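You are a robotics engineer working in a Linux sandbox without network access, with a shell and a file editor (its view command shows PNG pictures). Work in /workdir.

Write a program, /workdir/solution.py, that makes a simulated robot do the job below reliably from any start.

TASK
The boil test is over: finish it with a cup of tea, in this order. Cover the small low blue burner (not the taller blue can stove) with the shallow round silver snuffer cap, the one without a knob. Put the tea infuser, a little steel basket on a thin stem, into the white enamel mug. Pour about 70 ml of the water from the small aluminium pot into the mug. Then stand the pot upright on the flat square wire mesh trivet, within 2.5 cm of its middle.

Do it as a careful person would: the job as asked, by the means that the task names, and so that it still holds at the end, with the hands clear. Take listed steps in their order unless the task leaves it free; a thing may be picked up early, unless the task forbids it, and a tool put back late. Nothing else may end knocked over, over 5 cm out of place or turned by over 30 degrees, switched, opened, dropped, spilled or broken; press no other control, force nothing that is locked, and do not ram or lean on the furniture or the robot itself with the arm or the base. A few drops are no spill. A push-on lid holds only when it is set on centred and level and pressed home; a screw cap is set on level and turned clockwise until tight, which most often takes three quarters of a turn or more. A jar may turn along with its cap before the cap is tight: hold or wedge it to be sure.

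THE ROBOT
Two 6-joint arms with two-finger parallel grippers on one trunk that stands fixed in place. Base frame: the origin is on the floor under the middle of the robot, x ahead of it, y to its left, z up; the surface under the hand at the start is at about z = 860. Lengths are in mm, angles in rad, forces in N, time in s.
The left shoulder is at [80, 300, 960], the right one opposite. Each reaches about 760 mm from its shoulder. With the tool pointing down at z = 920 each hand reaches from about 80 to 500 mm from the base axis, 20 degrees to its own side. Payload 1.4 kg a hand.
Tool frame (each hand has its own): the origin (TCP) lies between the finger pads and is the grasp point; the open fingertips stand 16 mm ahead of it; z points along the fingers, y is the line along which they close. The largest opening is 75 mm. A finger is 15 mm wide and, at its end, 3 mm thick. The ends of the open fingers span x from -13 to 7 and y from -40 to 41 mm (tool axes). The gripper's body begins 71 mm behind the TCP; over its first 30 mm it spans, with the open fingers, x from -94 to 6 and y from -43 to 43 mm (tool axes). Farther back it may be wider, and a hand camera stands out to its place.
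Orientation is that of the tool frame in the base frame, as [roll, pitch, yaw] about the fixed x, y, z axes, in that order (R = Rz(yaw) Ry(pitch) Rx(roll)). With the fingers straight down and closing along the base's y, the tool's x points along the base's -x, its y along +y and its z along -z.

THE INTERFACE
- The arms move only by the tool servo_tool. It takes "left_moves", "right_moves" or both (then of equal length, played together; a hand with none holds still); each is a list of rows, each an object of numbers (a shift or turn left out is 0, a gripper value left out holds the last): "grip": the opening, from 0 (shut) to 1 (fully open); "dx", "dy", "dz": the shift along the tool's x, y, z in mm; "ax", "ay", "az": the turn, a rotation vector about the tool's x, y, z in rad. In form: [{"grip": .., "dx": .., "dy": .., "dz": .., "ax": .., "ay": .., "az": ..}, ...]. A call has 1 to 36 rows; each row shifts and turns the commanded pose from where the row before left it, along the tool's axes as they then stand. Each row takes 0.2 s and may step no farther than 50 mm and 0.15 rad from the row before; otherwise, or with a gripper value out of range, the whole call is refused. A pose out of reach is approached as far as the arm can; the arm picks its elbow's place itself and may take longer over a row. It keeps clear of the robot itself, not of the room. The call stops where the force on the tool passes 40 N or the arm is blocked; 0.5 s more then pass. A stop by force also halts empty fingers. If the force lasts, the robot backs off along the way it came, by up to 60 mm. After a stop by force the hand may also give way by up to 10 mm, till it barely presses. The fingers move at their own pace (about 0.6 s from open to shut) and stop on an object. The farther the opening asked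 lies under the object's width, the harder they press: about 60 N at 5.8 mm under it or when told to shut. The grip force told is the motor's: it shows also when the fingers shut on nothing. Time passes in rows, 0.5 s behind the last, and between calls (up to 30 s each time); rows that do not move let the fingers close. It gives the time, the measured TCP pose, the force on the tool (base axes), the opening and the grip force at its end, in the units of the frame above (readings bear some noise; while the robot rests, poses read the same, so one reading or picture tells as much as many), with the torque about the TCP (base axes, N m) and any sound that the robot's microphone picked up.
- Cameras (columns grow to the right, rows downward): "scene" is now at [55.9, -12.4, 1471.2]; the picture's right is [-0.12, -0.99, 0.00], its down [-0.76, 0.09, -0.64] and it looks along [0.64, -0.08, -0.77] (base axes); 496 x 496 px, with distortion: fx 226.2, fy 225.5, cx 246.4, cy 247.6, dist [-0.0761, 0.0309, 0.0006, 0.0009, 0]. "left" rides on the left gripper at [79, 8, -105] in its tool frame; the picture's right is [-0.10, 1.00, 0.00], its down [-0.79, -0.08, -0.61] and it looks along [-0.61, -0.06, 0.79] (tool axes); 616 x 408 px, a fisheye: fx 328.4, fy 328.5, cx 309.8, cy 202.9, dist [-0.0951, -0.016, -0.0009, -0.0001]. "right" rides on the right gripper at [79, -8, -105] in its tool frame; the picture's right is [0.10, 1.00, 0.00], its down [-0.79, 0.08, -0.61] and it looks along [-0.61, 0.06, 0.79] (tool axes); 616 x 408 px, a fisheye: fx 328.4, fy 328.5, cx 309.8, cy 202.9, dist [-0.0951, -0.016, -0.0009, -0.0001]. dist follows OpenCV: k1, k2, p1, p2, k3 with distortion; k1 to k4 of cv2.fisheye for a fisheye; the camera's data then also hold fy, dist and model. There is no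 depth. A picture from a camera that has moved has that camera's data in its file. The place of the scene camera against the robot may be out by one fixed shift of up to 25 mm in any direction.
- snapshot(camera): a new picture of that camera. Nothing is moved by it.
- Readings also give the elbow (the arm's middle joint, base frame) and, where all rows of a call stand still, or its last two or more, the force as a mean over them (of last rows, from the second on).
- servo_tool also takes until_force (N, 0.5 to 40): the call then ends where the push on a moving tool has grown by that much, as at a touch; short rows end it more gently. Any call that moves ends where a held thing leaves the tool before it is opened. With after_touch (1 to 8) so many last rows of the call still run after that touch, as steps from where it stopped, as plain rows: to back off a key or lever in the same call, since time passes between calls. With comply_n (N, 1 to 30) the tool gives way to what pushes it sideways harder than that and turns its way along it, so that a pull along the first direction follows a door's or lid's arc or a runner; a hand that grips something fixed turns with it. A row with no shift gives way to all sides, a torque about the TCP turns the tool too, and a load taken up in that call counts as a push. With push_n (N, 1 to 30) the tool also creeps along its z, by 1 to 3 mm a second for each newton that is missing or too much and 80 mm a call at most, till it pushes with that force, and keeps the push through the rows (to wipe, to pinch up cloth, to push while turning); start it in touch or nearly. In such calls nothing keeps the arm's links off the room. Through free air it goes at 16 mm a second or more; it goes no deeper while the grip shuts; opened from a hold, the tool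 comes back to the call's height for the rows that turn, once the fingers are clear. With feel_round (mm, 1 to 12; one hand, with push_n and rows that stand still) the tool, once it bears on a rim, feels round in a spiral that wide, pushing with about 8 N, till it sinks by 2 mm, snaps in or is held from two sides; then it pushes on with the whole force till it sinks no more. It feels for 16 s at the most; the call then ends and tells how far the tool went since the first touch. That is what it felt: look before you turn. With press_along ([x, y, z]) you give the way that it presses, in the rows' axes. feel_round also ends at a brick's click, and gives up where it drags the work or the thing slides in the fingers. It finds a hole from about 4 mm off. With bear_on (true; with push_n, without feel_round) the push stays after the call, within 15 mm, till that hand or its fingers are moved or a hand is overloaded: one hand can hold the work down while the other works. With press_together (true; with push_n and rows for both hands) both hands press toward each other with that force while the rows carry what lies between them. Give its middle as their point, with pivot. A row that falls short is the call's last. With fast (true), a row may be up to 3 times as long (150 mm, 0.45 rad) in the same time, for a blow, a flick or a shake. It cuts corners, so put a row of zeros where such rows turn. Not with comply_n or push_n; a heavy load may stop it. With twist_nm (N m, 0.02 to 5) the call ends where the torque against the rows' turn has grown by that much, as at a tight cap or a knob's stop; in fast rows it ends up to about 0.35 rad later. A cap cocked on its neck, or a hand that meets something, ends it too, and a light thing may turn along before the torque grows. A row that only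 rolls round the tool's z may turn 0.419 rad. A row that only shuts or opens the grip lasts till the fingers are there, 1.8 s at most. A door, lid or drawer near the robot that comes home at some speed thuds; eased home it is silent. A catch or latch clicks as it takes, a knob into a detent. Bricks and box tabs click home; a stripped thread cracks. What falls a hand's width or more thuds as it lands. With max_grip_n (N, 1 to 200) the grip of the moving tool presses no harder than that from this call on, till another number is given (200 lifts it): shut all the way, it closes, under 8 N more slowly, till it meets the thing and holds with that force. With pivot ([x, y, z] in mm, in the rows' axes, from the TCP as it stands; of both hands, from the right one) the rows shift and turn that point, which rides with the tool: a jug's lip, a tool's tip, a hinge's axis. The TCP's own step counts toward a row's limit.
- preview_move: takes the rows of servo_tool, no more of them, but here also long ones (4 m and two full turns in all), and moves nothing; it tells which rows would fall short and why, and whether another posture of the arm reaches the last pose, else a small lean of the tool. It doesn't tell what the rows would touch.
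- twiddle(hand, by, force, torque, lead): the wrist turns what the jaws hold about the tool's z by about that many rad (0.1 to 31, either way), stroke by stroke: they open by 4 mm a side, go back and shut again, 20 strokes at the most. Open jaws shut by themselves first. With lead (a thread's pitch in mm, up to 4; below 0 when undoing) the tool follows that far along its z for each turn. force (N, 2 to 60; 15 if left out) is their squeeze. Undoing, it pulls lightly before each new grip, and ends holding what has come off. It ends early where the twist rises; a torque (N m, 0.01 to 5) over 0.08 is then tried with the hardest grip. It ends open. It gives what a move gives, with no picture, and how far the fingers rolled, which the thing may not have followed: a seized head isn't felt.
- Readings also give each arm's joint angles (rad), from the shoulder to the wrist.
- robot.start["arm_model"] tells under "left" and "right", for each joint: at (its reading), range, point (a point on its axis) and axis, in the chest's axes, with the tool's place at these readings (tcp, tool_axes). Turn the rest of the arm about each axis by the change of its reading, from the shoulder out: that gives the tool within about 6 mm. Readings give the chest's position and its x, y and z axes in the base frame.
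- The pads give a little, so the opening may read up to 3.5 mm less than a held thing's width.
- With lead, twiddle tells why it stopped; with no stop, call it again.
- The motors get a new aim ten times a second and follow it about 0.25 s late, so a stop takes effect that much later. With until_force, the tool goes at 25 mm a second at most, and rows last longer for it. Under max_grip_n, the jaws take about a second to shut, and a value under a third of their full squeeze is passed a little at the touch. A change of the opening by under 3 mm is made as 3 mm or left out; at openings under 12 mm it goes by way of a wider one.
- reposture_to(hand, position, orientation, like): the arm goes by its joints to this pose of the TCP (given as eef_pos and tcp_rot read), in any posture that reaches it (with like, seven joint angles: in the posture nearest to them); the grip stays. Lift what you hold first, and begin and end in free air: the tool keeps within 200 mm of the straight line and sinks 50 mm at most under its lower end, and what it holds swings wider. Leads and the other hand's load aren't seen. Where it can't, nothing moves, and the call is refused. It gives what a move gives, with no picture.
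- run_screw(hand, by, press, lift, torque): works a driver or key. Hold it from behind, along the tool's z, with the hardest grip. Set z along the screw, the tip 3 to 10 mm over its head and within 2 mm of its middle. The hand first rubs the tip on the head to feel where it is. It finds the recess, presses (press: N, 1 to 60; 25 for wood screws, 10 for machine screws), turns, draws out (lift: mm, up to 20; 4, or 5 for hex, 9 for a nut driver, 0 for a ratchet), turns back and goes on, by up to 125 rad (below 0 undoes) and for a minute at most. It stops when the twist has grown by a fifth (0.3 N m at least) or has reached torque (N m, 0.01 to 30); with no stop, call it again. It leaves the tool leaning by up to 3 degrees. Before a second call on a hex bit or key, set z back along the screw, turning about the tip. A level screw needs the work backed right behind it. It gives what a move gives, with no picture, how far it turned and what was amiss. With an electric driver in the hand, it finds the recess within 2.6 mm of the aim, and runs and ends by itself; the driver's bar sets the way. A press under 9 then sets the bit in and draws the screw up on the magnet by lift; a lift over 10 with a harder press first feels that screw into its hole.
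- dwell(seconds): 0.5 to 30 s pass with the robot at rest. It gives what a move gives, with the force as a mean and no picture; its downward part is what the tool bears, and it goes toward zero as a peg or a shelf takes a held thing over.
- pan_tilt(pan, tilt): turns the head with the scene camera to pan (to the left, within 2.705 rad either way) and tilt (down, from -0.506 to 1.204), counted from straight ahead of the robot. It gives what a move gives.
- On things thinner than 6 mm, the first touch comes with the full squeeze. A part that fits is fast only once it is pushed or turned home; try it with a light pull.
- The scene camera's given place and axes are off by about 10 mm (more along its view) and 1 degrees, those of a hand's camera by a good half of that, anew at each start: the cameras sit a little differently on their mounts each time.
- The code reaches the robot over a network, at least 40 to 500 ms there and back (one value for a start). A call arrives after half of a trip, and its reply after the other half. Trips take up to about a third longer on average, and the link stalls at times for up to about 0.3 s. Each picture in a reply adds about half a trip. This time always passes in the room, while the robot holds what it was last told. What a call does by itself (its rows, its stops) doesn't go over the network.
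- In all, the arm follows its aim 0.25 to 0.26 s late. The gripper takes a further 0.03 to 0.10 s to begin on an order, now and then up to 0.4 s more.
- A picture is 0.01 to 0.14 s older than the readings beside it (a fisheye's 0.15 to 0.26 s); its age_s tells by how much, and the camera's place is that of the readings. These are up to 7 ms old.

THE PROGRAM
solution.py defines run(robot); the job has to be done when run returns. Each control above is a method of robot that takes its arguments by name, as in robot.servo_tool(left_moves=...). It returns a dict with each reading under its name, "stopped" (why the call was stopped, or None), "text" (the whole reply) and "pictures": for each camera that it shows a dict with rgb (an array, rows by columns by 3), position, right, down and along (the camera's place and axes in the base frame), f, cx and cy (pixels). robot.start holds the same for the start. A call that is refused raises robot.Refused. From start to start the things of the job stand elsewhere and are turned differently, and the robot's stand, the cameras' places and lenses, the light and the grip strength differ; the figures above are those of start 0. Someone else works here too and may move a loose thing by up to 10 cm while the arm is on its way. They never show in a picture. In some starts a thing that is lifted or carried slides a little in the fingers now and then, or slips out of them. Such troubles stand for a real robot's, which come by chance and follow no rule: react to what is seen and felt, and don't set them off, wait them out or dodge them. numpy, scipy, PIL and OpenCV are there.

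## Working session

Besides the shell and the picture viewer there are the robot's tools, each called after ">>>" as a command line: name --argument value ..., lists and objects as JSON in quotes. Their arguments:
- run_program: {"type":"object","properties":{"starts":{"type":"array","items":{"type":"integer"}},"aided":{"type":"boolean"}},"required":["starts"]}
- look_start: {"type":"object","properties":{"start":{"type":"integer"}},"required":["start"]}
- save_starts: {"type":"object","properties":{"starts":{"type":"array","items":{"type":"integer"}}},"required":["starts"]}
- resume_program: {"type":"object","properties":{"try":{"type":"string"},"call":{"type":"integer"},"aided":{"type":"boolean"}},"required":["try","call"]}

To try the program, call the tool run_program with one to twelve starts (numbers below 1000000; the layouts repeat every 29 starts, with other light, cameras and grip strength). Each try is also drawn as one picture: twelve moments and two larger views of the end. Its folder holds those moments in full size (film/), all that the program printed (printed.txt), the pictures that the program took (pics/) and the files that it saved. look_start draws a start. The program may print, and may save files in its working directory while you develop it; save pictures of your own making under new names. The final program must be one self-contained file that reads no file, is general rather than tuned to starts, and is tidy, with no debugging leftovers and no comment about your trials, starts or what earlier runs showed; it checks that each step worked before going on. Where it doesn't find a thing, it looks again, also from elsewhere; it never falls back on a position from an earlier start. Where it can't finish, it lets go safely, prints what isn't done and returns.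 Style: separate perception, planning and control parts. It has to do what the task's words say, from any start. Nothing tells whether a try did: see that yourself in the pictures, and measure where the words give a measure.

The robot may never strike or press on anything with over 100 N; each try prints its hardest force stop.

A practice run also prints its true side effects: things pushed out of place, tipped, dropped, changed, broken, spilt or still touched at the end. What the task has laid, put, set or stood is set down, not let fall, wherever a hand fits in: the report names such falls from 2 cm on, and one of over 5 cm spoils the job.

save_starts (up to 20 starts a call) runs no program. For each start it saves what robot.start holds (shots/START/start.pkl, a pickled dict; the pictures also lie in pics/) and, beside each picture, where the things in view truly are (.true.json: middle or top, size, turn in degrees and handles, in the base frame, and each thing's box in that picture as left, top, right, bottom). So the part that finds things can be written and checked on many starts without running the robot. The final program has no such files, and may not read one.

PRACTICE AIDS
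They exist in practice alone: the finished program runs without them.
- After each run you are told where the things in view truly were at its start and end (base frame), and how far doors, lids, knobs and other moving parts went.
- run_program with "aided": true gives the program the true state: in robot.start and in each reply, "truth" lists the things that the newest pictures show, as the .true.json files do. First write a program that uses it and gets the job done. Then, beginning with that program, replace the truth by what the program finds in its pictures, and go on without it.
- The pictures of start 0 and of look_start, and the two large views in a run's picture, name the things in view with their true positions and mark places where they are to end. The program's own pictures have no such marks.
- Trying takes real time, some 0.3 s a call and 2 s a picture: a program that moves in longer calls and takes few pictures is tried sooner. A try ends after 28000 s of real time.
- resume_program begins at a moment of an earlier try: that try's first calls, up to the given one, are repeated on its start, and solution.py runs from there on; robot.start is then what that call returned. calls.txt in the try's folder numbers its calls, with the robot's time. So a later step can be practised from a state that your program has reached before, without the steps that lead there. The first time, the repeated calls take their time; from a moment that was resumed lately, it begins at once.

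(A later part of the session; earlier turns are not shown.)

```bash
cd /workdir/dev; ls; wc -l src/*; cat build.sh; cat ed.py; cat sm.py
```

```text
build.sh
cam.py
ed.py
exp_base.py
exp_setup.py
flag.py
kin.py
lg.sh
lib.py
list.py
old
pud.py
resume.sh
sm.py
src
t1.py
t10.py
t11.py
t12.py
t13.py
t14.py
t15.py
t16.py
t17.py
t18.py
t19.py
t2.py
t20.py
t21.py
t22.py
t23.py
t24.py
t25.py
t26.py
t27.py
t28.py
t29.py
t3.py
t30.py
t31.py
t4.py
t5.py
t6.py
t7.py
t8.py
t9.py
tplan.py
tplan2.py
view.py
w1.py
w2.py
w3.py
w4.py
x1.py
x2.py
x3.py
x4.py
x5.py
x6.py
x7.py
x8.py
x9.py
  118 src/1_base.py
  357 src/2_view.py
  385 src/3_things.py
  116 src/4_kin.py
  362 src/5_plan.py
  112 src/6_arm.py
  475 src/7_job.py
   63 src/devtools.py
 1988 total
#!/bin/bash
cd /workdir/dev
if [ "$1" = final ]; then cat src/[1-9]*.py | grep -v '#DEV$' > ../solution.py
else cat src/1_base.py src/devtools.py src/[2-9]*.py $1 > ../solution.py; fi
python3 -m py_compile ../solution.py && wc -l ../solution.py
class F:
    def __init__(s,n):
        import glob; s.p=glob.glob(f'/workdir/dev/src/{n}*')[0]; s.s=open(s.p).read()
    def rep(s,a,b):
        assert s.s.count(a)==1,(s.s.count(a),a); s.s=s.s.replace(a,b); open(s.p,'w').write(s.s); return s
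    def cut(s,a,b,new):
        i=s.s.index(a);j=s.s.index(b,i+1) if b else len(s.s); s.s=s.s[:i]+new+s.s[j:]; open(s.p,'w').write(s.s); return s
import sys,glob,re
def big(t,k=5):
    x=[round(float(u)) for u in t.strip('[]').split()];return str(x).replace(' ','') if max(map(abs,x))>=k else ''
for d in sorted(glob.glob(f'/workdir/runs/{sys.argv[1]}*')):
    L=open(d+'/log.txt').read();print('##',d.split('/')[-1],'search',*re.findall(r'search .*? (\d\.\d\d)',L),'unlocated',len(re.findall(r' v\d+ \w+ False',L)),'mount',*re.findall(r'mount \w+ (\S+)',L))
    o=[]
    for l in L.split('\n'):
        l=re.sub(r' +',' ',l).replace('[ ','[').replace(' ]',']').replace('.0,',',').replace('.0]',']')
        if m:=re.search(r'v(\d+) (ready) (\S+) (\[.*?\])',l): o.append(f'r{m[3][1:]}'+big(m[4]))
        elif m:=re.search(r'confirm (\S+) (\[.*?\])',l): o.append(f'c{m[1][1:]}'+big(m[2]))
        elif m:=re.search(r'v(\d+) load (\S+) gap (\S+) \[(.*?)\]',l):
            
            if big(m[4]) or float(m[2])<.4: o.append(f'v{m[1]}L{m[2][1:]}'+big(m[4]))
        elif m:=re.match(r' (shut \S+|down) (\[.*?\])',l):
            x=[float(t) for t in m[2][1:-1].split()]
            if big(m[2]): o.append(m[1]+big(m[2]))
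        elif re.match(r'CAM|USE|pick|shift|pour|SETBACK|Not done| STOP| SOUND| POURED|\w*Error',l): o.append(l.strip()[:9 if 'POURED' in l else 110].replace('lean ','l').replace('swing ','s'))
        elif l.startswith(" water"): o.append(re.sub(r" v\d+ \w+ True.*| handle.*","",l).replace(" water ","w"))
        elif l.startswith(' END'): o.append(re.sub(r' (sight|infuser|trivet).*','',l.strip()))
        elif l.startswith('==') and o: print(' ',' '.join(o).replace(', ',',').replace('pick ','').replace('snuffer ',''));o=[]
    print(' ',' '.join(o).replace(', ',',').replace('pick ','').replace('snuffer ',''))
```

```bash
cd /workdir/dev; cat src/1_base.py src/2_view.py
```

```text
"""Snuff the burner, put the infuser in the mug, pour 70 ml and stand the pot on the trivet.

Lengths are in mm, angles in rad and volumes in ml; places are in the base frame unless said otherwise.
"""
from copy import copy
from dataclasses import dataclass
from functools import lru_cache
from itertools import combinations, islice, product

import cv2
import numpy as np
from scipy.linalg import block_diag
from scipy.ndimage import gaussian_filter1d, maximum_filter1d
from scipy.optimize import brentq
from scipy.signal import find_peaks
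from scipy.spatial.transform import Rotation

cv2.setNumThreads(1)

BENCH_Z = 860.0
SHEET_Z = BENCH_Z + 1.5
OPENING = 75.0
UP = np.array([0.0, 0.0, 1.0])
DEG = np.pi / 180


class Trouble(Exception):
    """A step can't be done."""


class Setback(Trouble):
    """A step has gone wrong, but may be tried again."""


# ======================================================================================
# Geometry
# ======================================================================================

def unit(v):
    return v / np.linalg.norm(v, axis=-1, keepdims=True)


def turn(vector):
    return Rotation.from_rotvec(vector).as_matrix()


def turn_vector(matrix):
    return Rotation.from_matrix(matrix).as_rotvec()


def heading(angle):
    return np.stack([np.cos(angle), np.sin(angle), np.zeros(np.shape(angle))], -1)


def bearing(v):
    return np.arctan2(v[..., 1], v[..., 0])


def wrap(angle):
    return (angle + np.pi) % (2 * np.pi) - np.pi


def apart(a, b):
    """Distance as seen from above."""
    return np.linalg.norm((a - b)[..., :2], axis=-1)


def lattice(*axes):
    return np.stack(np.meshgrid(*axes, indexing="ij"), -1).reshape(-1, len(axes))


def level_grid(xs, ys, z):
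    return lattice(xs, ys, [z]).reshape(len(xs), len(ys), 3)


def on_bench(places):
    """Whether places lie in the part of the bench that the hands can work in."""
    return (places[..., 0] > 280) & (places[..., 0] < 850) & (np.abs(places[..., 1]) < 460)


@dataclass(frozen=True)
class Pose:
    pos: np.ndarray
    R: np.ndarray

    @property
    def z(self):
        return self.R[:, 2]

    def __matmul__(self, other):
        return Pose(self.pos + self.R @ other.pos, self.R @ other.R)

    def __sub__(self, other):
        """The shift and turn, in base axes, that lead from the other pose to this one."""
        return np.r_[self.pos - other.pos, turn_vector(self.R @ other.R.T)]

    def __add__(self, step):
        return Pose(self.pos + step[:3], turn(step[3:]) @ self.R)

    def shifted(self, shift):
        return Pose(self.pos + shift, self.R)

    def levelled(self, height):
        return Pose(np.r_[self.pos[:2], height], turn(UP * bearing(self.R[:, 0])))

    def inverse(self):
        return Pose(-self.R.T @ self.pos, self.R.T)

    def apply(self, points):
        return np.asarray(points) @ self.R.T + self.pos

    def steps_to(self, end, length):
        """Poses along the straight way to another, no more than a length apart; a turn counts as its arc at 300 mm."""
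        way = end - self
        count = int(max(np.linalg.norm(way[:3]), 300 * np.linalg.norm(way[3:])) / length) + 1
        return [self + way * part for part in np.arange(1, count + 1) / count]


# ======================================================================================
# Perception: cameras and their true poses
# ======================================================================================

def blur(image, sigma):
    return cv2.GaussianBlur(image, (0, 0), sigma)


def sample(image, pixels):
    """Interpolated values of an image at any array of pixel places; zero outside."""
    flat = np.clip(pixels, -9, 9999).reshape(-1, 2).astype(np.float32)
    rows = np.pad(flat, ((0, -len(flat) % 512), (0, 0))).reshape(-1, 512, 2)
    values = cv2.remap(image, rows, None, cv2.INTER_LINEAR).reshape((-1,) + image.shape[2:])
    return values[:len(flat)].reshape(pixels.shape[:-1] + image.shape[2:])


def flanks(line, reach):
    """The pixels to the left and to the right of each piece of a line of pixels."""
    middle = (line[..., 1:, :] + line[..., :-1, :]) / 2
    normal = reach * unit(np.diff(line, axis=-2) + 1e-9)[..., ::-1] * [-1, 1]
    return middle - normal, middle + normal


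def across(image, line, reach):
    left, right = flanks(line, reach)
    return sample(image, right) - sample(image, left)


def climb(score, start, steps, rounds=5):
    """Coarse-to-fine search near a start for the parameters that score best."""
    best, steps = np.array(start, float), np.array(steps, float)
    moves = lattice(*[[0, -1, 1] if step else [0] for step in steps])
    for _ in range(rounds):
        for _ in range(12):
            values = score(best + moves * steps)
            best = best + moves[values.argmax()] * steps
            if values.argmax() == 0:
                break
        steps /= 2
    return best, values.max()


@dataclass(eq=False)
class Photo:
    rgb: np.ndarray
    wood: np.ndarray = None  # the colour that the bench's wood has in it


class View:
    """A picture with its lens, the pose read for its camera and the best known true pose."""

    def __init__(self, camera, picture):
        self.camera = camera
        self.photo = Photo(picture["rgb"])
        self.focal = np.array([picture["f"], picture.get("fy", picture["f"])])
        self.centre = np.array([picture["cx"], picture["cy"]])
        self.dist = np.array(picture.get("dist", np.zeros(5)), float)
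        self.fisheye = picture.get("model") == "fisheye"
        axes = np.column_stack([picture[k] for k in ("right", "down", "along")])
        self.pose = self.read = Pose(np.array(picture["position"], float), turn(turn_vector(axes)))
        self.error_basis = np.eye(6)
        self.clear = self.field()

    @property
    def rgb(self):
        return self.photo.rgb.astype(np.float32)

    @property
    def cues(self):
        return recent_cues(self.photo)

    def field(self):
        """Which pixels the lens fills."""
        field = np.pad(np.ones(np.subtract(self.rgb.shape[:2], 4), np.float32), 2)
        if self.fisheye:
            rows, cols = np.indices(field.shape)
            field[np.hypot(cols - self.centre[0], rows - self.centre[1]) > 0.92 * self.focal[0]] = 0
        return field

    def whole(self):
        view = copy(self)
        view.clear = self.field()
        return view

    def project(self, points):
        x, y, z = np.moveaxis((points - self.pose.pos) @ self.pose.R, -1, 0)
        k = self.dist
        if self.fisheye:
            r = np.hypot(x, y) + 1e-9
            t = np.minimum(np.arctan2(r, z), 1.4)
            gain = t * np.polyval([k[3], k[2], k[1], k[0], 1], t * t) / r
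            a, b = x * gain, y * gain
        else:
            z = np.maximum(z, 1.0)
            x, y = x / z, y / z
            r2 = x * x + y * y
            gain = np.polyval([k[4], k[1], k[0], 1], r2)
            a = x * gain + 2 * k[2] * x * y + k[3] * (r2 + 2 * x * x)
            b = y * gain + k[2] * (r2 + 2 * y * y) + 2 * k[3] * x * y
        return np.stack([a, b], -1) * self.focal + self.centre

    def edge_width(self, places):
        """The blur, in pixels, that suits the edges of things at these places."""
        pixels_per_mm = self.focal[0] / np.linalg.norm(places - self.pose.pos, axis=-1)
        return np.array([0.8, 1.5, 2.5])[np.digitize(pixels_per_mm, [0.7, 1.4])]

    def without(self, *polygons, margin=3):
        """The same view with these parts out of sight."""
        hidden = np.zeros(self.clear.shape, np.uint8)
        for polygon in polygons:
            cv2.fillPoly(hidden, [np.clip(polygon, -3000, 3000).astype(np.int32)], 1)
        view = copy(self)
        view.clear = self.clear * (cv2.dilate(hidden, np.ones((2 * margin + 1,) * 2, np.uint8)) == 0)
        return view


FINGER_OUTLINE = np.array([
    [-54, 3, -38], [-38.5, 1.3, -22.5], [-22.5, 0.1, -6.5], [-10, -0.7, 6], [-3.5, -0.6, 12.5], [2, 0.9, 18],
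    [5.7, 1.7, 14.7], [6.3, 3, 10.7], [6.3, 5.2, -1.5], [6.3, 8, -15], [6.3, 17, -37], [6.3, 23, -50],
    [6.3, 24, -75], [-80, 3, -75]])
PALM_OUTLINE = np.array([[6, -62, -70], [-70, -45, -50], [-70, 0, -45], [-70, 45, -50], [6, 62, -70],
                         [6, 62, -130], [6, -62, -130]])


def finger_outlines(gap):
    """The fingers' outlines as the hand's camera sees them, in tool axes."""
    return [(FINGER_OUTLINE + [0, gap / 2, 0]) * [1, side, 1] for side in (-1, 1)]


def find_mount(view, tool, gap):
    """How well the fingers' outline is found, and the camera's true pose in tool axes that it gives."""
    red = blur(view.rgb[..., 0], 1.0) + 10
    knots = np.arange(1, 10.01, 0.25)
    lines = [tool.apply(np.column_stack([np.interp(knots, range(len(outline)), c) for c in outline.T]))
             for outline in finger_outlines(gap)]
    lines = np.array([lines[0], lines[1][::-1]])

    def rise(shifts, image, reach):
        return across(image, view.project(lines + (shifts @ view.pose.R.T)[:, None, None]), reach)

    sideways = np.arange(-20, 21, 1.25)
    shifts = lattice(sideways, sideways, np.arange(-20, 21, 4))
    rough = np.tanh(rise(shifts, np.log(red), 3) / 0.3).mean((1, 2))
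    shift, _ = climb(lambda s: rise(s, red, 1.2).mean((1, 2)), shifts[rough.argmax()], [0.6, 0.6, 2])
    return rough.max(), tool.inverse() @ view.pose.shifted(-view.pose.R @ shift)


class Overhead:
    """A view of the bench top redrawn as seen from straight above."""

    CELL = 1.5
    GRID = level_grid(np.arange(280, 940, CELL), np.arange(-520, 520, CELL), BENCH_Z)

    def __init__(self, view):
        self.view, self.pose = view, view.pose
        pixels = view.project(self.GRID)
        rgb = sample(view.rgb, pixels) + 8
        distance = np.linalg.norm(self.GRID - view.pose.pos, axis=-1)
        steep = max(view.pose.pos[2] - BENCH_Z, 1) / distance
        self.grain = (distance / view.focal[0] / np.sqrt(steep) / self.CELL).astype(np.float32)
        usable = (sample(view.clear, pixels) > 0.99) & (steep > 0.22) & (self.grain < 4)
        self.usable = usable.astype(np.float32)
        self.light = np.log(rgb.mean(-1))
        smooth = blur(rgb, 1.5)
        redness = np.log(smooth[..., 0] / smooth[..., 1])
        wood = usable & (redness > 0.12) & (redness < 0.6)
        sheet = usable & (redness <= 0.12) & (self.light > (np.median(self.light[wood]) if wood.any() else 0) + 0.1)
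        self.flat, self.sheet = wood | sheet, sheet

    def texture(self, sigma):
        def mean(s):
            return blur(self.light * self.usable, s) / (blur(self.usable, s) + 1e-6)
        return np.tanh((mean(sigma) - mean(6)) / 0.08) * self.usable

    def outdated(self):
        return np.abs((self.view.pose - self.pose) * [1, 1, 1, 300, 300, 300]).max() > 0.7

    def shared_detail(self, other):
        return (self.usable * other.usable / (self.grain ** 2 + other.grain ** 2 + 3)).sum()


def patch_offset(patch, window):
    """Where a patch lies from the middle of a window, and how sharply that is known; None if it isn't there."""
    score = cv2.matchTemplate(window, patch, cv2.TM_CCOEFF_NORMED)
    _, best, _, (v, u) = cv2.minMaxLoc(score)
    if best < 0.6 or min(u, v) == 0 or max(u, v) == len(score) - 1:
        return None
    s = score[u - 1:u + 2, v - 1:v + 2].astype(float)
    cross = (s[0, 2] + s[2, 0] - s[0, 0] - s[2, 2]) / 4
    curve = np.array([[2 * best - s[0, 1] - s[2, 1], cross], [cross, 2 * best - s[1, 0] - s[1, 2]]])
    if np.linalg.det(curve) < 1e-5:
        return None
    step = np.linalg.solve(curve, [(s[2, 1] - s[0, 1]) / 2, (s[1, 2] - s[1, 0]) / 2])
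    return np.array([u, v]) - len(score) // 2 + np.clip(step, -1, 1), np.linalg.cholesky(curve * 12 / (1.04 - best)).T


class Ties:
    """The rays along which two views see the same bits of the bench's texture."""

    PATCH = 14

    def __init__(self, top_a, top_b, search):
        self.a, self.b = top_a.view, top_b.view
        n, edge = self.PATCH, self.PATCH + search
        both, flat, sheet = (cv2.blur(image.astype(np.float32), (2 * n + 1,) * 2)
                             for image in (top_a.usable * top_b.usable, top_a.flat, top_a.sheet))
        good = np.pad(((both > 0.97) & (flat > 0.8))[edge:-edge, edge:-edge], edge)
        places = np.argwhere(good[::n, ::n]) * n
        self.tried, self.count = len(places), 0
        if self.tried < 8:
            return
        coarser = np.median(top_b.grain[good]) ** 2 - np.median(top_a.grain[good]) ** 2
        image_a = top_a.texture(np.sqrt(0.6 + 0.6 * max(coarser, 0)))
        image_b = top_b.texture(np.sqrt(0.6 + 0.6 * max(-coarser, 0)))
        found = []
        for i, j in places:
            hit = patch_offset(image_a[i - n:i + n + 1, j - n:j + n + 1],
                               image_b[i - edge:i + edge + 1, j - edge:j + edge + 1])
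            if hit:
                found.append((Overhead.GRID[i, j], [*hit[0], 0], hit[1], min(1, 1.5 * sheet[i, j])))
        if len(found) < 8:
            return
        here, offset, sharp, on_sheet = map(np.array, zip(*found))
        reach = here + offset * Overhead.CELL - top_b.pose.pos
        onto_bench = np.eye(3)[:2] - reach[:, :2, None] / reach[:, 2, None, None] * UP
        self.gain = sharp @ onto_bench @ top_b.pose.R * np.linalg.norm(reach, axis=1)[:, None, None] / Overhead.CELL
        self.rays = unit(here - top_a.pose.pos) @ top_a.pose.R
        self.z = BENCH_Z + (SHEET_Z - BENCH_Z) * on_sheet
        self.count = len(found)

    def misfit(self):
        """The residuals, and their derivatives by the shift and turn of either camera."""
        a, b = self.a.pose, self.b.pose
        rays = self.rays @ a.R.T
        out = rays * ((self.z - a.pos[2]) / np.minimum(rays[:, 2], -0.02))[:, None]
        back = a.pos + out - b.pos
        length = np.linalg.norm(back, axis=1)[:, None, None]
        gain = self.gain @ b.R.T / length
        error = gain @ back[:, :, None]
        gain = gain - error * back[:, None] / length ** 2
        slide = gain @ (np.eye(3) - out[:, :, None] / out[:, 2, None, None] * UP)
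        by_a = np.concatenate([slide, np.cross(out[:, None], slide)], 2)
        by_b = -np.concatenate([gain, np.cross(back[:, None], gain)], 2)
        return error[..., 0], by_a, by_b


class BenchMap:
    """Finds true camera poses from the bench's texture, and learns from them how the read poses err.

    Each camera's error is linear in a few unknowns, whose spreads are given.
    """

    UNEXPLAINED = np.diag([0.9] * 3 + [0.22 * DEG] * 3) ** 2
    TIE_WORTH = 0.1
    MOSTLY_BARE = lattice(np.arange(330, 561, 10), np.arange(-400, 401, 10), [BENCH_Z])

    def __init__(self, spreads):
        self.spreads = spreads
        self.belief = {camera: (np.zeros(len(s)), np.diag(s ** 2)) for camera, s in spreads.items()}
        self.tops, self.ties, self.wood, self.clutter = [], [], {}, np.zeros((0, 3))

    def balance(self, view):
        """Tells the view the colour that the bench's wood had in that camera's first view."""
        if view.camera not in self.wood:
            pixels = view.project(self.MOSTLY_BARE)
            self.wood[view.camera] = np.median(sample(view.rgb, pixels)[sample(view.clear, pixels) > 0.99], axis=0)
        view.photo.wood = self.wood[view.camera]
        return view

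    def error(self, camera, basis):
        return basis @ self.belief[camera][0]

    def adjust(self, views, expected, covariance, all_ties, softness):
        """Moves the views' cameras to where the ties and the expected poses agree best."""
        index = {view: slice(6 * i, 6 * i + 6) for i, view in enumerate(views)}
        prior = np.linalg.inv(covariance)
        for soft in softness:
            H, g = prior.copy(), prior @ np.concatenate([v.pose - e for v, e in zip(views, expected)])
            for ties in all_ties:
                error, by_a, by_b = ties.misfit()
                weight = self.TIE_WORTH ** 0.5 / (1 + (error ** 2).sum(1) / soft ** 2)
                parts = [(index[view], (J * weight[:, None, None]).reshape(-1, 6))
                         for view, J in ((ties.a, by_a), (ties.b, by_b)) if view in index]
                for rows, J in parts:
                    g[rows] += J.T @ (error * weight[:, None]).ravel()
                    for cols, K in parts:
                        H[rows, cols] += J.T @ K
            for view, step in zip(views, -np.linalg.solve(H, g).reshape(-1, 6)):
                view.pose += step

    @staticmethod
    def consensus(all_ties, covariance):
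        """The step of the camera that most ties vote for."""
        error, J, _ = (np.concatenate(part) for part in zip(*(ties.misfit() for ties in all_ties)))
        prior = np.linalg.inv(covariance)
        picks = np.random.default_rng(0).integers(len(error), size=(600, 3))
        A, b = J[picks].reshape(-1, 6, 6), error[picks].reshape(-1, 6, 1)
        At = A.transpose(0, 2, 1)
        steps = -np.linalg.solve(At @ A + 16 * prior, At @ b)[..., 0]
        left = error + np.einsum("nij,kj->kni", J, steps)
        votes = np.exp(-(left ** 2).sum(-1) / 72).sum(1) - 0.3 * (steps @ prior * steps).sum(1)
        return steps[votes.argmax()]

    def expect(self, view):
        """Sets the view's pose by what is known of its camera's error, and gives that pose's covariance."""
        view.pose = view.read + self.error(view.camera, view.error_basis)
        return view.error_basis @ self.belief[view.camera][1] @ view.error_basis.T + self.UNEXPLAINED

    def locate(self, view):
        """Corrects the view's pose by the bench's texture and learns from it; tells whether that worked."""
        covariance = self.expect(view)
        expected = view.pose
        stages = [(34, 3, [10, 8, 6, 4, 3]), (9, 3, [10, 7, 5, 3, 3]), (3, 5, [2.5] * 5)]
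        unsure = np.diag(covariance)[3:].max() > (0.8 * DEG) ** 2
        for search, partners, softness in stages[0 if unsure else 1:]:
            top = Overhead(view)
            tried = [Ties(top, other, search) for other in sorted(self.tops, key=top.shared_detail)[-partners:]]
            found = [ties for ties in tried if ties.count]
            if not found:
                break
            if search > 10:
                view.pose += self.consensus(found, covariance)
            self.adjust([view], [expected], 4 * covariance, found, softness)
        agreeing = sum((np.linalg.norm(ties.misfit()[0], axis=1) < 2.5).sum() for ties in found)
        off = view.pose - expected
        view.info = (agreeing, sum(t.tried for t in tried), (off / [1, 1, 1, DEG, DEG, DEG]).round(1), round(off @ np.linalg.solve(covariance, off)))  #DEV
        if agreeing < max(60, 0.2 * sum(ties.tried for ties in tried)) or off @ np.linalg.solve(covariance, off) > 150:
            view.pose = expected
            return False
        self.add(view, found)
        return True

    def add(self, view, ties=()):
        self.ties += ties
        views = sorted([top.view for top in self.tops] + [view], key=lambda v: v.camera)
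        groups = {v.camera: [w for w in views if w.camera == v.camera] for v in views}
        bases = {camera: np.vstack([v.error_basis for v in group]) for camera, group in groups.items()}
        blocks = {camera: (B * self.spreads[camera] ** 2) @ B.T + np.kron(np.eye(len(B) // 6), self.UNEXPLAINED)
                  for camera, B in bases.items()}
        self.adjust(views, [v.read for v in views], block_diag(*blocks.values()), self.ties, [4, 3, 2.5, 2.5])
        for camera, B in bases.items():
            prior = np.diag(self.spreads[camera] ** 2)
            gain = prior @ B.T @ np.linalg.inv(blocks[camera])
            self.belief[camera] = gain @ np.concatenate([v.pose - v.read for v in groups[camera]]), prior - gain @ B @ prior
        self.tops = [Overhead(top.view) if top.outdated() else top for top in self.tops] + [Overhead(view)]

    def note_clutter(self, things):
        """Notes the places, other than those of the job's things, that few views show as bare."""
        bare = blur((sum(top.flat for top in self.tops) + 0.5) / (sum(top.usable for top in self.tops) + 1), 4)
        places = Overhead.GRID[::8, ::8][bare[::8, ::8] < 0.4]
        unknown = np.all([apart(places, pose.pos) > shape.radius + 35 for shape, pose in things.items()], axis=0)
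        self.clutter = places[on_bench(places) & unknown]

    def off_clutter(self, places):
        return apart(places[:, None], self.clutter).min(1, initial=np.inf)
```

```bash
cd /workdir/dev; cat src/3_things.py
```

```text
# ======================================================================================
# Perception: the things of the job
# ======================================================================================

def ramp(value, zero, one):
    return np.clip((value - zero) / (one - zero), 0, 1)


def thin_dips(image):
    return cv2.morphologyEx(image, cv2.MORPH_BLACKHAT, np.ones((7, 7), np.uint8))


class Cues:
    """Colour classes and edge directions of a picture; the bench's wood is the reference for light and colour."""

    WOOD = np.array([1.26, 0.91, 0.83], np.float32)

    def __init__(self, photo):
        self.rgb = (photo.rgb.astype(np.float32) + 4) / (photo.wood + 4) * self.WOOD
        r, g, b = np.moveaxis(blur(self.rgb, 0.7) + 0.05, -1, 0)
        light, redness = (r + g + b) / 3 - 0.05, np.log(r / g)
        grey = ramp(redness, 0.24, 0.12) * ramp(np.abs(np.log(b / g)), 0.35, 0.2)
        blue = ramp(np.log(b / np.maximum(r, g)), 0.15, 0.4)
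        white = grey * ramp(light, 0.85, 1.15)
        self.classes = dict(
            blue=blue, grey=grey, dark=ramp(light, 0.8, 0.5), lit=ramp(light, 0.45, 0.75),
            metal=grey * ramp(light, 0.4, 0.7), dull=ramp(light, 1.1, 0.8) * (1 - blue),
            line=ramp(np.log(blur(r, 3) / r), 0.02, 0.15) * ramp(np.log(b / g), -0.03, 0.06),
            wire=np.tanh((thin_dips(redness) + thin_dips(np.log(r)) * ramp(blur(white, 5), 0.5, 0.8)) / 0.15))
        self.fields = {}

    def edges(self, sigma):
        """The colour gradient's doubled angle as a vector, with its square as the third channel."""
        if sigma not in self.fields:
            gy, gx = np.gradient(np.log(blur(self.rgb, sigma) + 0.15), axis=(0, 1))
            gx, gy = (sigma * (2 * g - g.mean(-1, keepdims=True)) for g in (gx, gy))
            self.fields[sigma] = np.stack([gx * gx - gy * gy, 2 * gx * gy, gx * gx + gy * gy], -1).mean(-2)
        return self.fields[sigma]


@lru_cache(maxsize=10)
def recent_cues(photo):
    return Cues(photo)


def arc(radius, height, first=-180, last=180, pieces=24):
    """Points (radius, angle, height) round a thing's axis; angle 0 faces the camera, 90 degrees is its outline."""
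    return np.column_stack(np.broadcast_arrays(radius, np.linspace(first, last, pieces + 1) * DEG, height))


def sides(radii, low, high, pieces=4):
    heights = np.linspace(low, high, pieces + 1)
    return [np.column_stack(np.broadcast_arrays(radii, angle * DEG, heights)) for angle in (-90, 90)]


def loop(radius, reach, low, high):
    """The middle line (radius, height) of a handle."""
    angles = np.linspace(12, 168, 11) * DEG
    return np.column_stack([radius + reach * np.sin(angles), (low + high + (high - low) * np.cos(angles)) / 2]).tolist()


def facing(points, view, feet, axes):
    """Where such points lie for each supposed foot and axis of the thing; seen from below, a rim's outline is its near side."""
    axes = np.broadcast_to(axes, feet.shape)
    eye_height = ((view.pose.pos - feet) * axes).sum(-1, keepdims=True)
    toward = view.pose.pos - feet - axes * eye_height
    distance = np.linalg.norm(toward, axis=-1, keepdims=True) + 1e-6
    radius, angle, height = points.T
    angle = angle - np.sin(angle) * np.arcsin(np.minimum(radius / distance, 0.8))
    near = radius * np.cos(angle)
    local = np.stack(np.broadcast_arrays(np.where(height > eye_height, abs(near), near), radius * np.sin(angle), height), -1)
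    return feet[:, None] + local @ np.stack([toward / distance, np.cross(axes, toward / distance), axes], 1)


def edges_along(view, lines, sigma, power=1.0):
    """For each piece of the lines: how well an edge of the view runs along it, and whether it is in sight."""
    pixels = view.project(lines)
    middle = (pixels[:, 1:] + pixels[:, :-1]) / 2
    dx, dy = np.moveaxis(unit(np.diff(pixels, axis=1) + 1e-9), -1, 0)
    c, s, energy = np.moveaxis(sample(view.cues.edges(sigma), middle), -1, 0)
    return (c * (dy * dy - dx * dx) - 2 * s * dx * dy) / (energy + 0.012 ** 2) ** power, sample(view.clear, middle)


@dataclass(frozen=True, eq=False)
class Shape:
    """A round thing. Its pose is that of its foot, with z along its axis and x toward its handle."""

    name: str
    floor: float    # the height of what it stands on at first
    body: list      # cylinders (radius, from height, to height)
    lines: list     # the edges that it shows
    colours: list   # colour classes, each with the points that have it
    handle: list = ()  # its handle's middle line (radius, height)

    LEAST_TIP = 5 * DEG  # one view can't tell a smaller one from none

    @property
    def radius(self):
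        return self.body[0][0]

    @property
    def height(self):
        return self.body[-1][2]

    def outlines(self, view, pose):
        for radius, low, high in self.body:
            rings = facing(np.vstack([arc(radius, low), arc(radius, high)]), view, pose.pos[None], pose.z)
            yield cv2.convexHull(view.project(rings[0]).astype(np.float32))[:, 0]

    def in_sight(self, view, pose):
        return self.edge_fit(view, pose.pos[None], pose.z)[1][0]

    def colour_fit(self, view, feet, axes):
        fit = 1.0
        for name, points in self.colours:
            pixels = view.project(facing(points, view, feet, axes))
            seen = sample(view.clear, pixels)
            share = ((sample(view.cues.classes[name], pixels) * seen).sum(1) + 0.3) / (seen.sum(1) + 0.6)
            fit = fit * (0.1 + 0.9 * share)
        return fit ** 0.5

    def edge_fit(self, view, feet, axes, sigma=1.0, power=1.0):
        parts = [edges_along(view, facing(line, view, feet, axes), sigma, power) for line in self.lines]
        along, seen = (np.hstack(part) for part in zip(*parts))
        return (along * seen).mean(1) / np.maximum(seen.mean(1), 0.75), seen.mean(1)

    def fit(self, views, feet, axes=UP):
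        """The fit of each supposed foot and axis, over the views that show it."""
        axes = np.broadcast_to(axes, feet.shape)
        corners = np.vstack([*sides(self.radius, 0, self.height, 1), [0, 0, self.height / 2]])
        total, weight = np.zeros(len(feet)), np.zeros(len(feet))
        for view in views:
            sight = sample(view.clear, view.project(facing(corners, view, feet, axes))).mean(1) > 0.55
            if not sight.any():
                continue
            colour = np.zeros(len(feet))
            colour[sight] = self.colour_fit(view, feet[sight], axes[sight])
            sigmas = view.edge_width(feet)
            for sigma in np.unique(sigmas[colour > 0.35]):
                some = (colour > 0.35) & (sigmas == sigma)
                total[some] += colour[some] * self.edge_fit(view, feet[some], axes[some], float(sigma))[0]
            weight += sight
        return total / np.maximum(weight, np.sqrt(len(views)))

    def find(self, views, centre, reach):
        """The fit and pose of the best standing place within reach of a centre."""
        span = np.arange(-reach, reach + 1, 3.5)
        feet = centre + lattice(span, span, [0])
        feet = feet[on_bench(feet)]
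        foot, fit = climb(lambda f: self.fit(views, f), feet[self.fit(views, feet).argmax()], [2, 2, 0], 3)
        return fit, Pose(foot, np.eye(3))

    def pinpoint(self, view, pose, hinge=None):
        """The fit and pose that one close view gives near a supposed pose.

        A thing in the hand can't have moved along the hinge, the line between the pads, but may have tipped about it.
        """
        middle = pose.apply(UP * self.height / 2)
        ray = unit(middle - view.pose.pos)
        side = unit(np.cross(ray, pose.z)) if hinge is None else hinge
        basis = np.array([side, np.cross(side, ray), ray])
        spacing = np.array([1, 1, 3, 0 if hinge is None else 3 * DEG])
        counts = (10, 10, 2, 0) if hinge is None else (2, 24, 5, 9)

        def placed(steps):
            axes = Rotation.from_rotvec(steps[:, 3:] * side).apply(pose.z)
            return middle + steps[:, :3] @ basis - axes * self.height / 2, axes

        def score(steps, sigma=0.8):
            surprise = np.linalg.norm(steps / [12, 12, 12, 12 * DEG], axis=1) ** 2
            trust = 1 - 0.15 * surprise / (1 + surprise) - 0.05 * (steps[:, 3] != 0)
            return self.edge_fit(view, *placed(steps), sigma, 0.65)[0] * trust

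        grid = lattice(*(np.arange(-n, n + 1) for n in counts)) * spacing
        starts = [np.zeros(4), *grid[score(grid, 1.5).argsort()[-6:]]]
        best, _ = max((climb(score, start, spacing / 2, 3) for start in starts), key=lambda one: one[1])
        if 0 < abs(best[3]) < self.LEAST_TIP:
            best, _ = climb(score, best * [1, 1, 1, 0], spacing * [1, 1, 1, 0], 4)
        feet, axes = placed(best[None])
        fit = self.edge_fit(view, feet, axes, 1.5)[0] * (self.colour_fit(view, feet, axes) if hinge is None else 0.85)
        return fit[0], Pose(feet[0], turn(best[3] * side) @ pose.R)

    def with_handle(self, views, pose):
        """The pose turned to where the views show the handle, or to where they can't see it."""
        bearings = np.arange(-180, 180, 3) * DEG
        radius, height = np.transpose(self.handle)
        lines = pose.pos + heading(bearings)[:, None] * radius[:, None] + height[:, None] * UP
        evidence = np.zeros(len(bearings))
        for view in views:
            along, seen = edges_along(view, lines, float(view.edge_width(pose.pos)))
            beside = edges_along(view.without(*self.outlines(view, pose), margin=1), lines, 1.0)[1]
            in_front = heading(bearings) @ (view.pose.pos - pose.pos) > 1.5 * self.radius
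            evidence += ((along - 0.22) * np.where(in_front[:, None], seen, beside)).mean(1)
        self.__dict__['ev'] = evidence  #DEV
        return Pose(pose.pos, turn(UP * bearings[gaussian_filter1d(evidence, 1.5, mode="wrap").argmax()]))


class Mesh:
    """The trivet, a flat square of crossed wires."""

    name, floor, radius, height = "trivet", BENCH_Z, 40.0, 2.0
    body = handle = ()
    WIRES = np.linspace(-38, 38, 7)
    CELL = 1.5

    def outlines(self, view, pose):
        return []

    def in_sight(self, view, pose):
        """How much of it shows; nothing does where its wires run together in the picture."""
        eye = pose.inverse().apply(view.pose.pos)
        pixels_apart = view.focal[0] * np.diff(self.WIRES)[0] * eye[2] / (eye @ eye)
        return (pixels_apart > 4.2) * sample(view.clear, view.project(pose.apply(lattice(self.WIRES, self.WIRES, [1])))).mean()

    def pattern(self, yaw):
        span = np.arange(-60, 61, self.CELL)
        local = (level_grid(span, span, 0) @ turn(UP * yaw))[..., :2]
        off_wire = np.abs(local[..., None] - self.WIRES).min((-1, -2))
        wires = (np.exp(-(off_wire / 1.5) ** 2) * (np.abs(local).max(-1) < 40)).astype(np.float32)
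        return wires - blur(wires, 4)

    def find(self, views, centre, reach):
        span = np.arange(-reach - 60, reach + 61, self.CELL)
        grid = level_grid(centre[0] + span, centre[1] + span, BENCH_Z + 1)
        total, weight = np.zeros((2, len(span), len(span)), np.float32)
        for view in views:
            pixels = view.project(grid)
            seen = sample(view.clear, pixels) * on_bench(grid) * (300 / np.linalg.norm(grid - view.pose.pos, axis=-1)) ** 4
            total += sample(view.cues.classes["wire"], pixels) * seen
            weight += seen
        wires, seen = total / (weight + 1e-6), (weight > 1e-3).astype(np.float32)
        wires = (wires - blur(wires, 4) / (blur(seen, 4) + 1e-6)) * seen
        spread = np.sqrt(cv2.boxFilter(wires ** 2 + 0.03 ** 2, -1, (65, 65), normalize=False))[40:-40, 40:-40]
        found = []
        for yaw in np.arange(0, 90, 2.5) * DEG:
            pattern = self.pattern(yaw)
            shown = cv2.matchTemplate(seen + 0.1, pattern ** 2, cv2.TM_CCORR)
            fits = cv2.matchTemplate(wires, pattern, cv2.TM_CCORR) / spread / np.sqrt(shown)
            _, fit, _, (j, i) = cv2.minMaxLoc(fits)
            found.append((fit, Pose(grid[i + 40, j + 40] - UP, turn(UP * yaw))))
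        return max(found, key=lambda one: one[0])


CAP = Shape("snuffer cap", SHEET_Z, [(32.3, 0, 19)],
            [arc(31.3, 19, 95, 265, 12), arc(30.3, 19, -85, 85, 10), arc(31.8, 0, -85, 85, 12), *sides(32.3, 2, 16, 5)],
            [("metal", np.vstack([arc(r, 18, pieces=6)[1:] for r in (10, 24)]))])
BURNER = Shape("burner", SHEET_Z, [(24.5, 0, 22)],
               [arc(24.2, 17.5, 95, 265, 10), arc(24.2, 16.5, -85, 85, 10), arc(24.1, 0.8, -85, 85, 10), *sides(24.2, 2, 16, 10)],
               [("blue", np.vstack([arc(24.2, z, -60, 60, 4) for z in (6, 11)])), ("dull", arc(19.5, 18.5, pieces=10)[1:]),
                ("lit", np.vstack([arc(34, 0, -90, 90, 4), arc(32, 22, 100, 260, 6)]))])
POT = Shape("pot", SHEET_Z, [(34, 0, 20), (33, 20, 58.7)],
            [arc(32.6, 58.5, 95, 265, 12), arc(31.3, 58.2, -90, 90, 10), arc(31, 54.7, -80, 80, 6),
             arc(33.3, 0.3, -85, 85, 14), *sides(np.linspace(33.9, 30.7, 8), 5, 50, 7)],
            [("metal", arc(32, 58, pieces=12)[1:]), ("grey", arc(29, 52, 120, 240, 6)), ("dull", arc(29, 50, 120, 240, 6))],
            loop(31.5, 18, 16, 43.5))
MUG = Shape("mug", BENCH_Z, [(43, 0, 80)],
            [arc(43, 78.5), arc(39.5, 78.5), arc(39.5, 1.5, -85, 85, 12), *sides(40.6, 8, 72, 6)],
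            [("grey", arc(33, 78.5, 60, 300, 8)), ("line", arc(41.4, 78.5, pieces=16)[1:])],
            loop(41, 32, 24, 78))
STEM = Shape("infuser's stem", BENCH_Z, [(2, 32, 83), (5, 83, 105)],
             [*sides(4.8, 85, 103, 4), arc(3.8, 104.8, 120, 240, 2), arc(4.4, 83.2, -60, 60, 2), *sides(1.8, 50, 80, 4)],
             [("dark", sides(0, 88, 101, 3)[0]), ("grey", sides(0, 88, 101, 3)[0]), ("lit", np.vstack(sides(11, 60, 100, 3)))])
INFUSER = Shape("infuser", BENCH_Z, [(14.5, 0, 32), *STEM.body],
                [arc(14.5, 31.5, pieces=12), arc(13.8, 0.5, -80, 80, 5), *sides(14, 3, 28, 3), *STEM.lines],
                [("metal", arc(9, 33, -130, 130, 6)), *STEM.colours])
TRIVET = Mesh()


class Water:
    """The water in the pot, whose bore narrows from the floor to the neck."""

    FLOOR, LIP = 1.5, np.array([31.5, 58.3])
    LOPSIDED = np.array([-1.1, -1.65, 0])  # how far the water's edge lies off the pot's axis near the floor
    HEAD = 6.5  # how high the water stands over the lip in a brisk pour

    @staticmethod
    def bore(height):
        return np.interp(height, [5, 52], [33.0, 29.8])

    @classmethod
    def below(cls, level, tilt=0.0):
        """The volume under a surface that stands this high over the pot's foot."""
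        heights = np.arange(cls.FLOOR + 0.025, cls.LIP[1], 0.05)
        bore = cls.bore(heights)
        dry = np.clip((heights * np.cos(tilt) - level) / (bore * np.sin(tilt) + 1e-9), -1, 1)
        return (bore ** 2 * (np.arccos(dry) - dry * np.sqrt(1 - dry ** 2))).sum() * 0.05 / 1000

    @classmethod
    def kept(cls, tilt, head):
        """The most that the pot holds at a tilt."""
        return cls.below(cls.LIP @ [-np.sin(tilt), np.cos(tilt)] + head, tilt)

    @classmethod
    def tilt_keeping(cls, volume, head=HEAD):
        ends = 0, 95 * DEG
        volume = np.clip(volume, cls.kept(ends[1], head), cls.kept(ends[0], head))
        return brentq(lambda tilt: cls.kept(tilt, head) - volume, *ends)

    @classmethod
    def measure(cls, view, pose):
        """The volume that the water's edge on the pot's far wall gives, or None; edges below it are seen through the water."""
        heights = np.arange(cls.FLOOR, 46, 0.25)
        wall = np.vstack([facing(arc(cls.bore(h) + 2 * deep, h, 110, 250, 40), view, pose.apply([cls.LOPSIDED * deep ** 2]), UP)
                          for h, deep in zip(heights, (cls.LIP[1] - heights) / 50)])
        rays = view.pose.pos - wall
        at_rim = wall + rays * (cls.LIP[1] - heights)[:, None, None] / rays[..., 2:]
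        pixels = view.project(wall)
        seen = sample(view.clear, pixels) * (apart(at_rim, pose.pos) < cls.LIP[0] - 3.5)
        light = sample(np.log(view.cues.rgb.mean(-1)), pixels)
        both = seen[:-8] * seen[8:]
        step = (np.tanh((light[:-8] - light[8:]) / 0.15) * both).sum(1) / (both.sum(1) + 5)
        view.prof = heights[4:-4], step  #DEV
        edges = find_peaks(step, height=max(0.31, 0.55 * step.max()), prominence=0.1)[0]
        return cls.below(heights[4 + edges[-1]]) if len(edges) else None


class World:
    """Where the things were last seen."""

    FAINT, SEEN, SURE = 0.22, 0.3, 0.45

    def __init__(self):
        self.at, self.joined, self.doubtful = {}, {}, set()

    def join(self, inner, outer):
        """From now on the inner thing goes wherever the outer one is seen."""
        self.joined[inner] = outer

    def loose(self):
        return [shape for shape in self.at if shape not in self.joined]

    def move(self, shape, pose):
        for inner, outer in self.joined.items():
            if outer is shape:
                self.at[inner] = self.at[inner].shifted((pose.pos - self.at[shape].pos) * [1, 1, 0])
        self.at[shape] = pose

    def in_sight(self, shape, view):
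        return shape.in_sight(self.unhidden(view, shape), self.at[shape])

    def unhidden(self, view, shape):
        """The view without what stands in front of the thing."""
        def distance(one):
            return np.linalg.norm(self.at[one].apply(UP * one.height) - view.pose.pos)

        nearer = [other for other, pose in self.at.items()
                  if distance(other) < distance(shape) and (pose.pos - view.pose.pos) @ view.pose.z > 0]
        return view.without(*(outline for other in nearer for outline in other.outlines(view, self.at[other])), margin=1)

    def search(self, shape, views):
        """Looks for the thing all over the bench."""
        fit, pose = shape.find(views, np.array([560, 0, shape.floor]), 460)
        print(f"  search {shape.name} {fit:.2f}", pose.pos)  #DEV
        if fit > self.FAINT:
            self.move(shape, shape.with_handle(views, pose) if shape.handle else pose)
        return fit > self.FAINT

    def track(self, shape, view, sight=0.6, near=300):
        """Looks for the thing at its place, and round about if it should show there but doesn't; tells if it shows.

        A small change of place is believed only if it is seen from above and from near enough.
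        """
        last = self.at[shape]
        centre = last.pos
        view = self.unhidden(view, shape)
        if shape.in_sight(view, last) < sight:
            return False
        fit, pose = shape.find([view], centre, 14)
        note = f"{fit:.2f}"  #DEV
        if fit < self.SURE:
            other_fit, other = shape.find([view], centre, 126)
            note += f" sight {shape.in_sight(view, last):.1f} wide {other_fit:.2f}"  #DEV
            if other_fit > max(self.SURE, 1.6 * fit) and shape.in_sight(view, other) > sight + 0.1:
                fit, pose = other_fit, other
        DEV.tracks.append(f"{shape.name[:3]} {note} {(pose.pos - centre)[:2].round().astype(int)}")  #DEV
        shift, ray = pose.pos - centre, unit(view.pose.pos - centre)
        moved = np.linalg.norm(np.cross(shift, ray)) > 10 or np.linalg.norm(shift) > 25
        from_above = ray[2] > 0.45 and apart(view.pose.pos, centre) < near
        if fit < self.SEEN or moved:
            self.doubtful.add(shape)
        if fit > self.SEEN and (moved and fit > self.SURE or from_above):
            self.move(shape, Pose(pose.pos, pose.R if shape is TRIVET else last.R))
        return fit > self.SEEN
```

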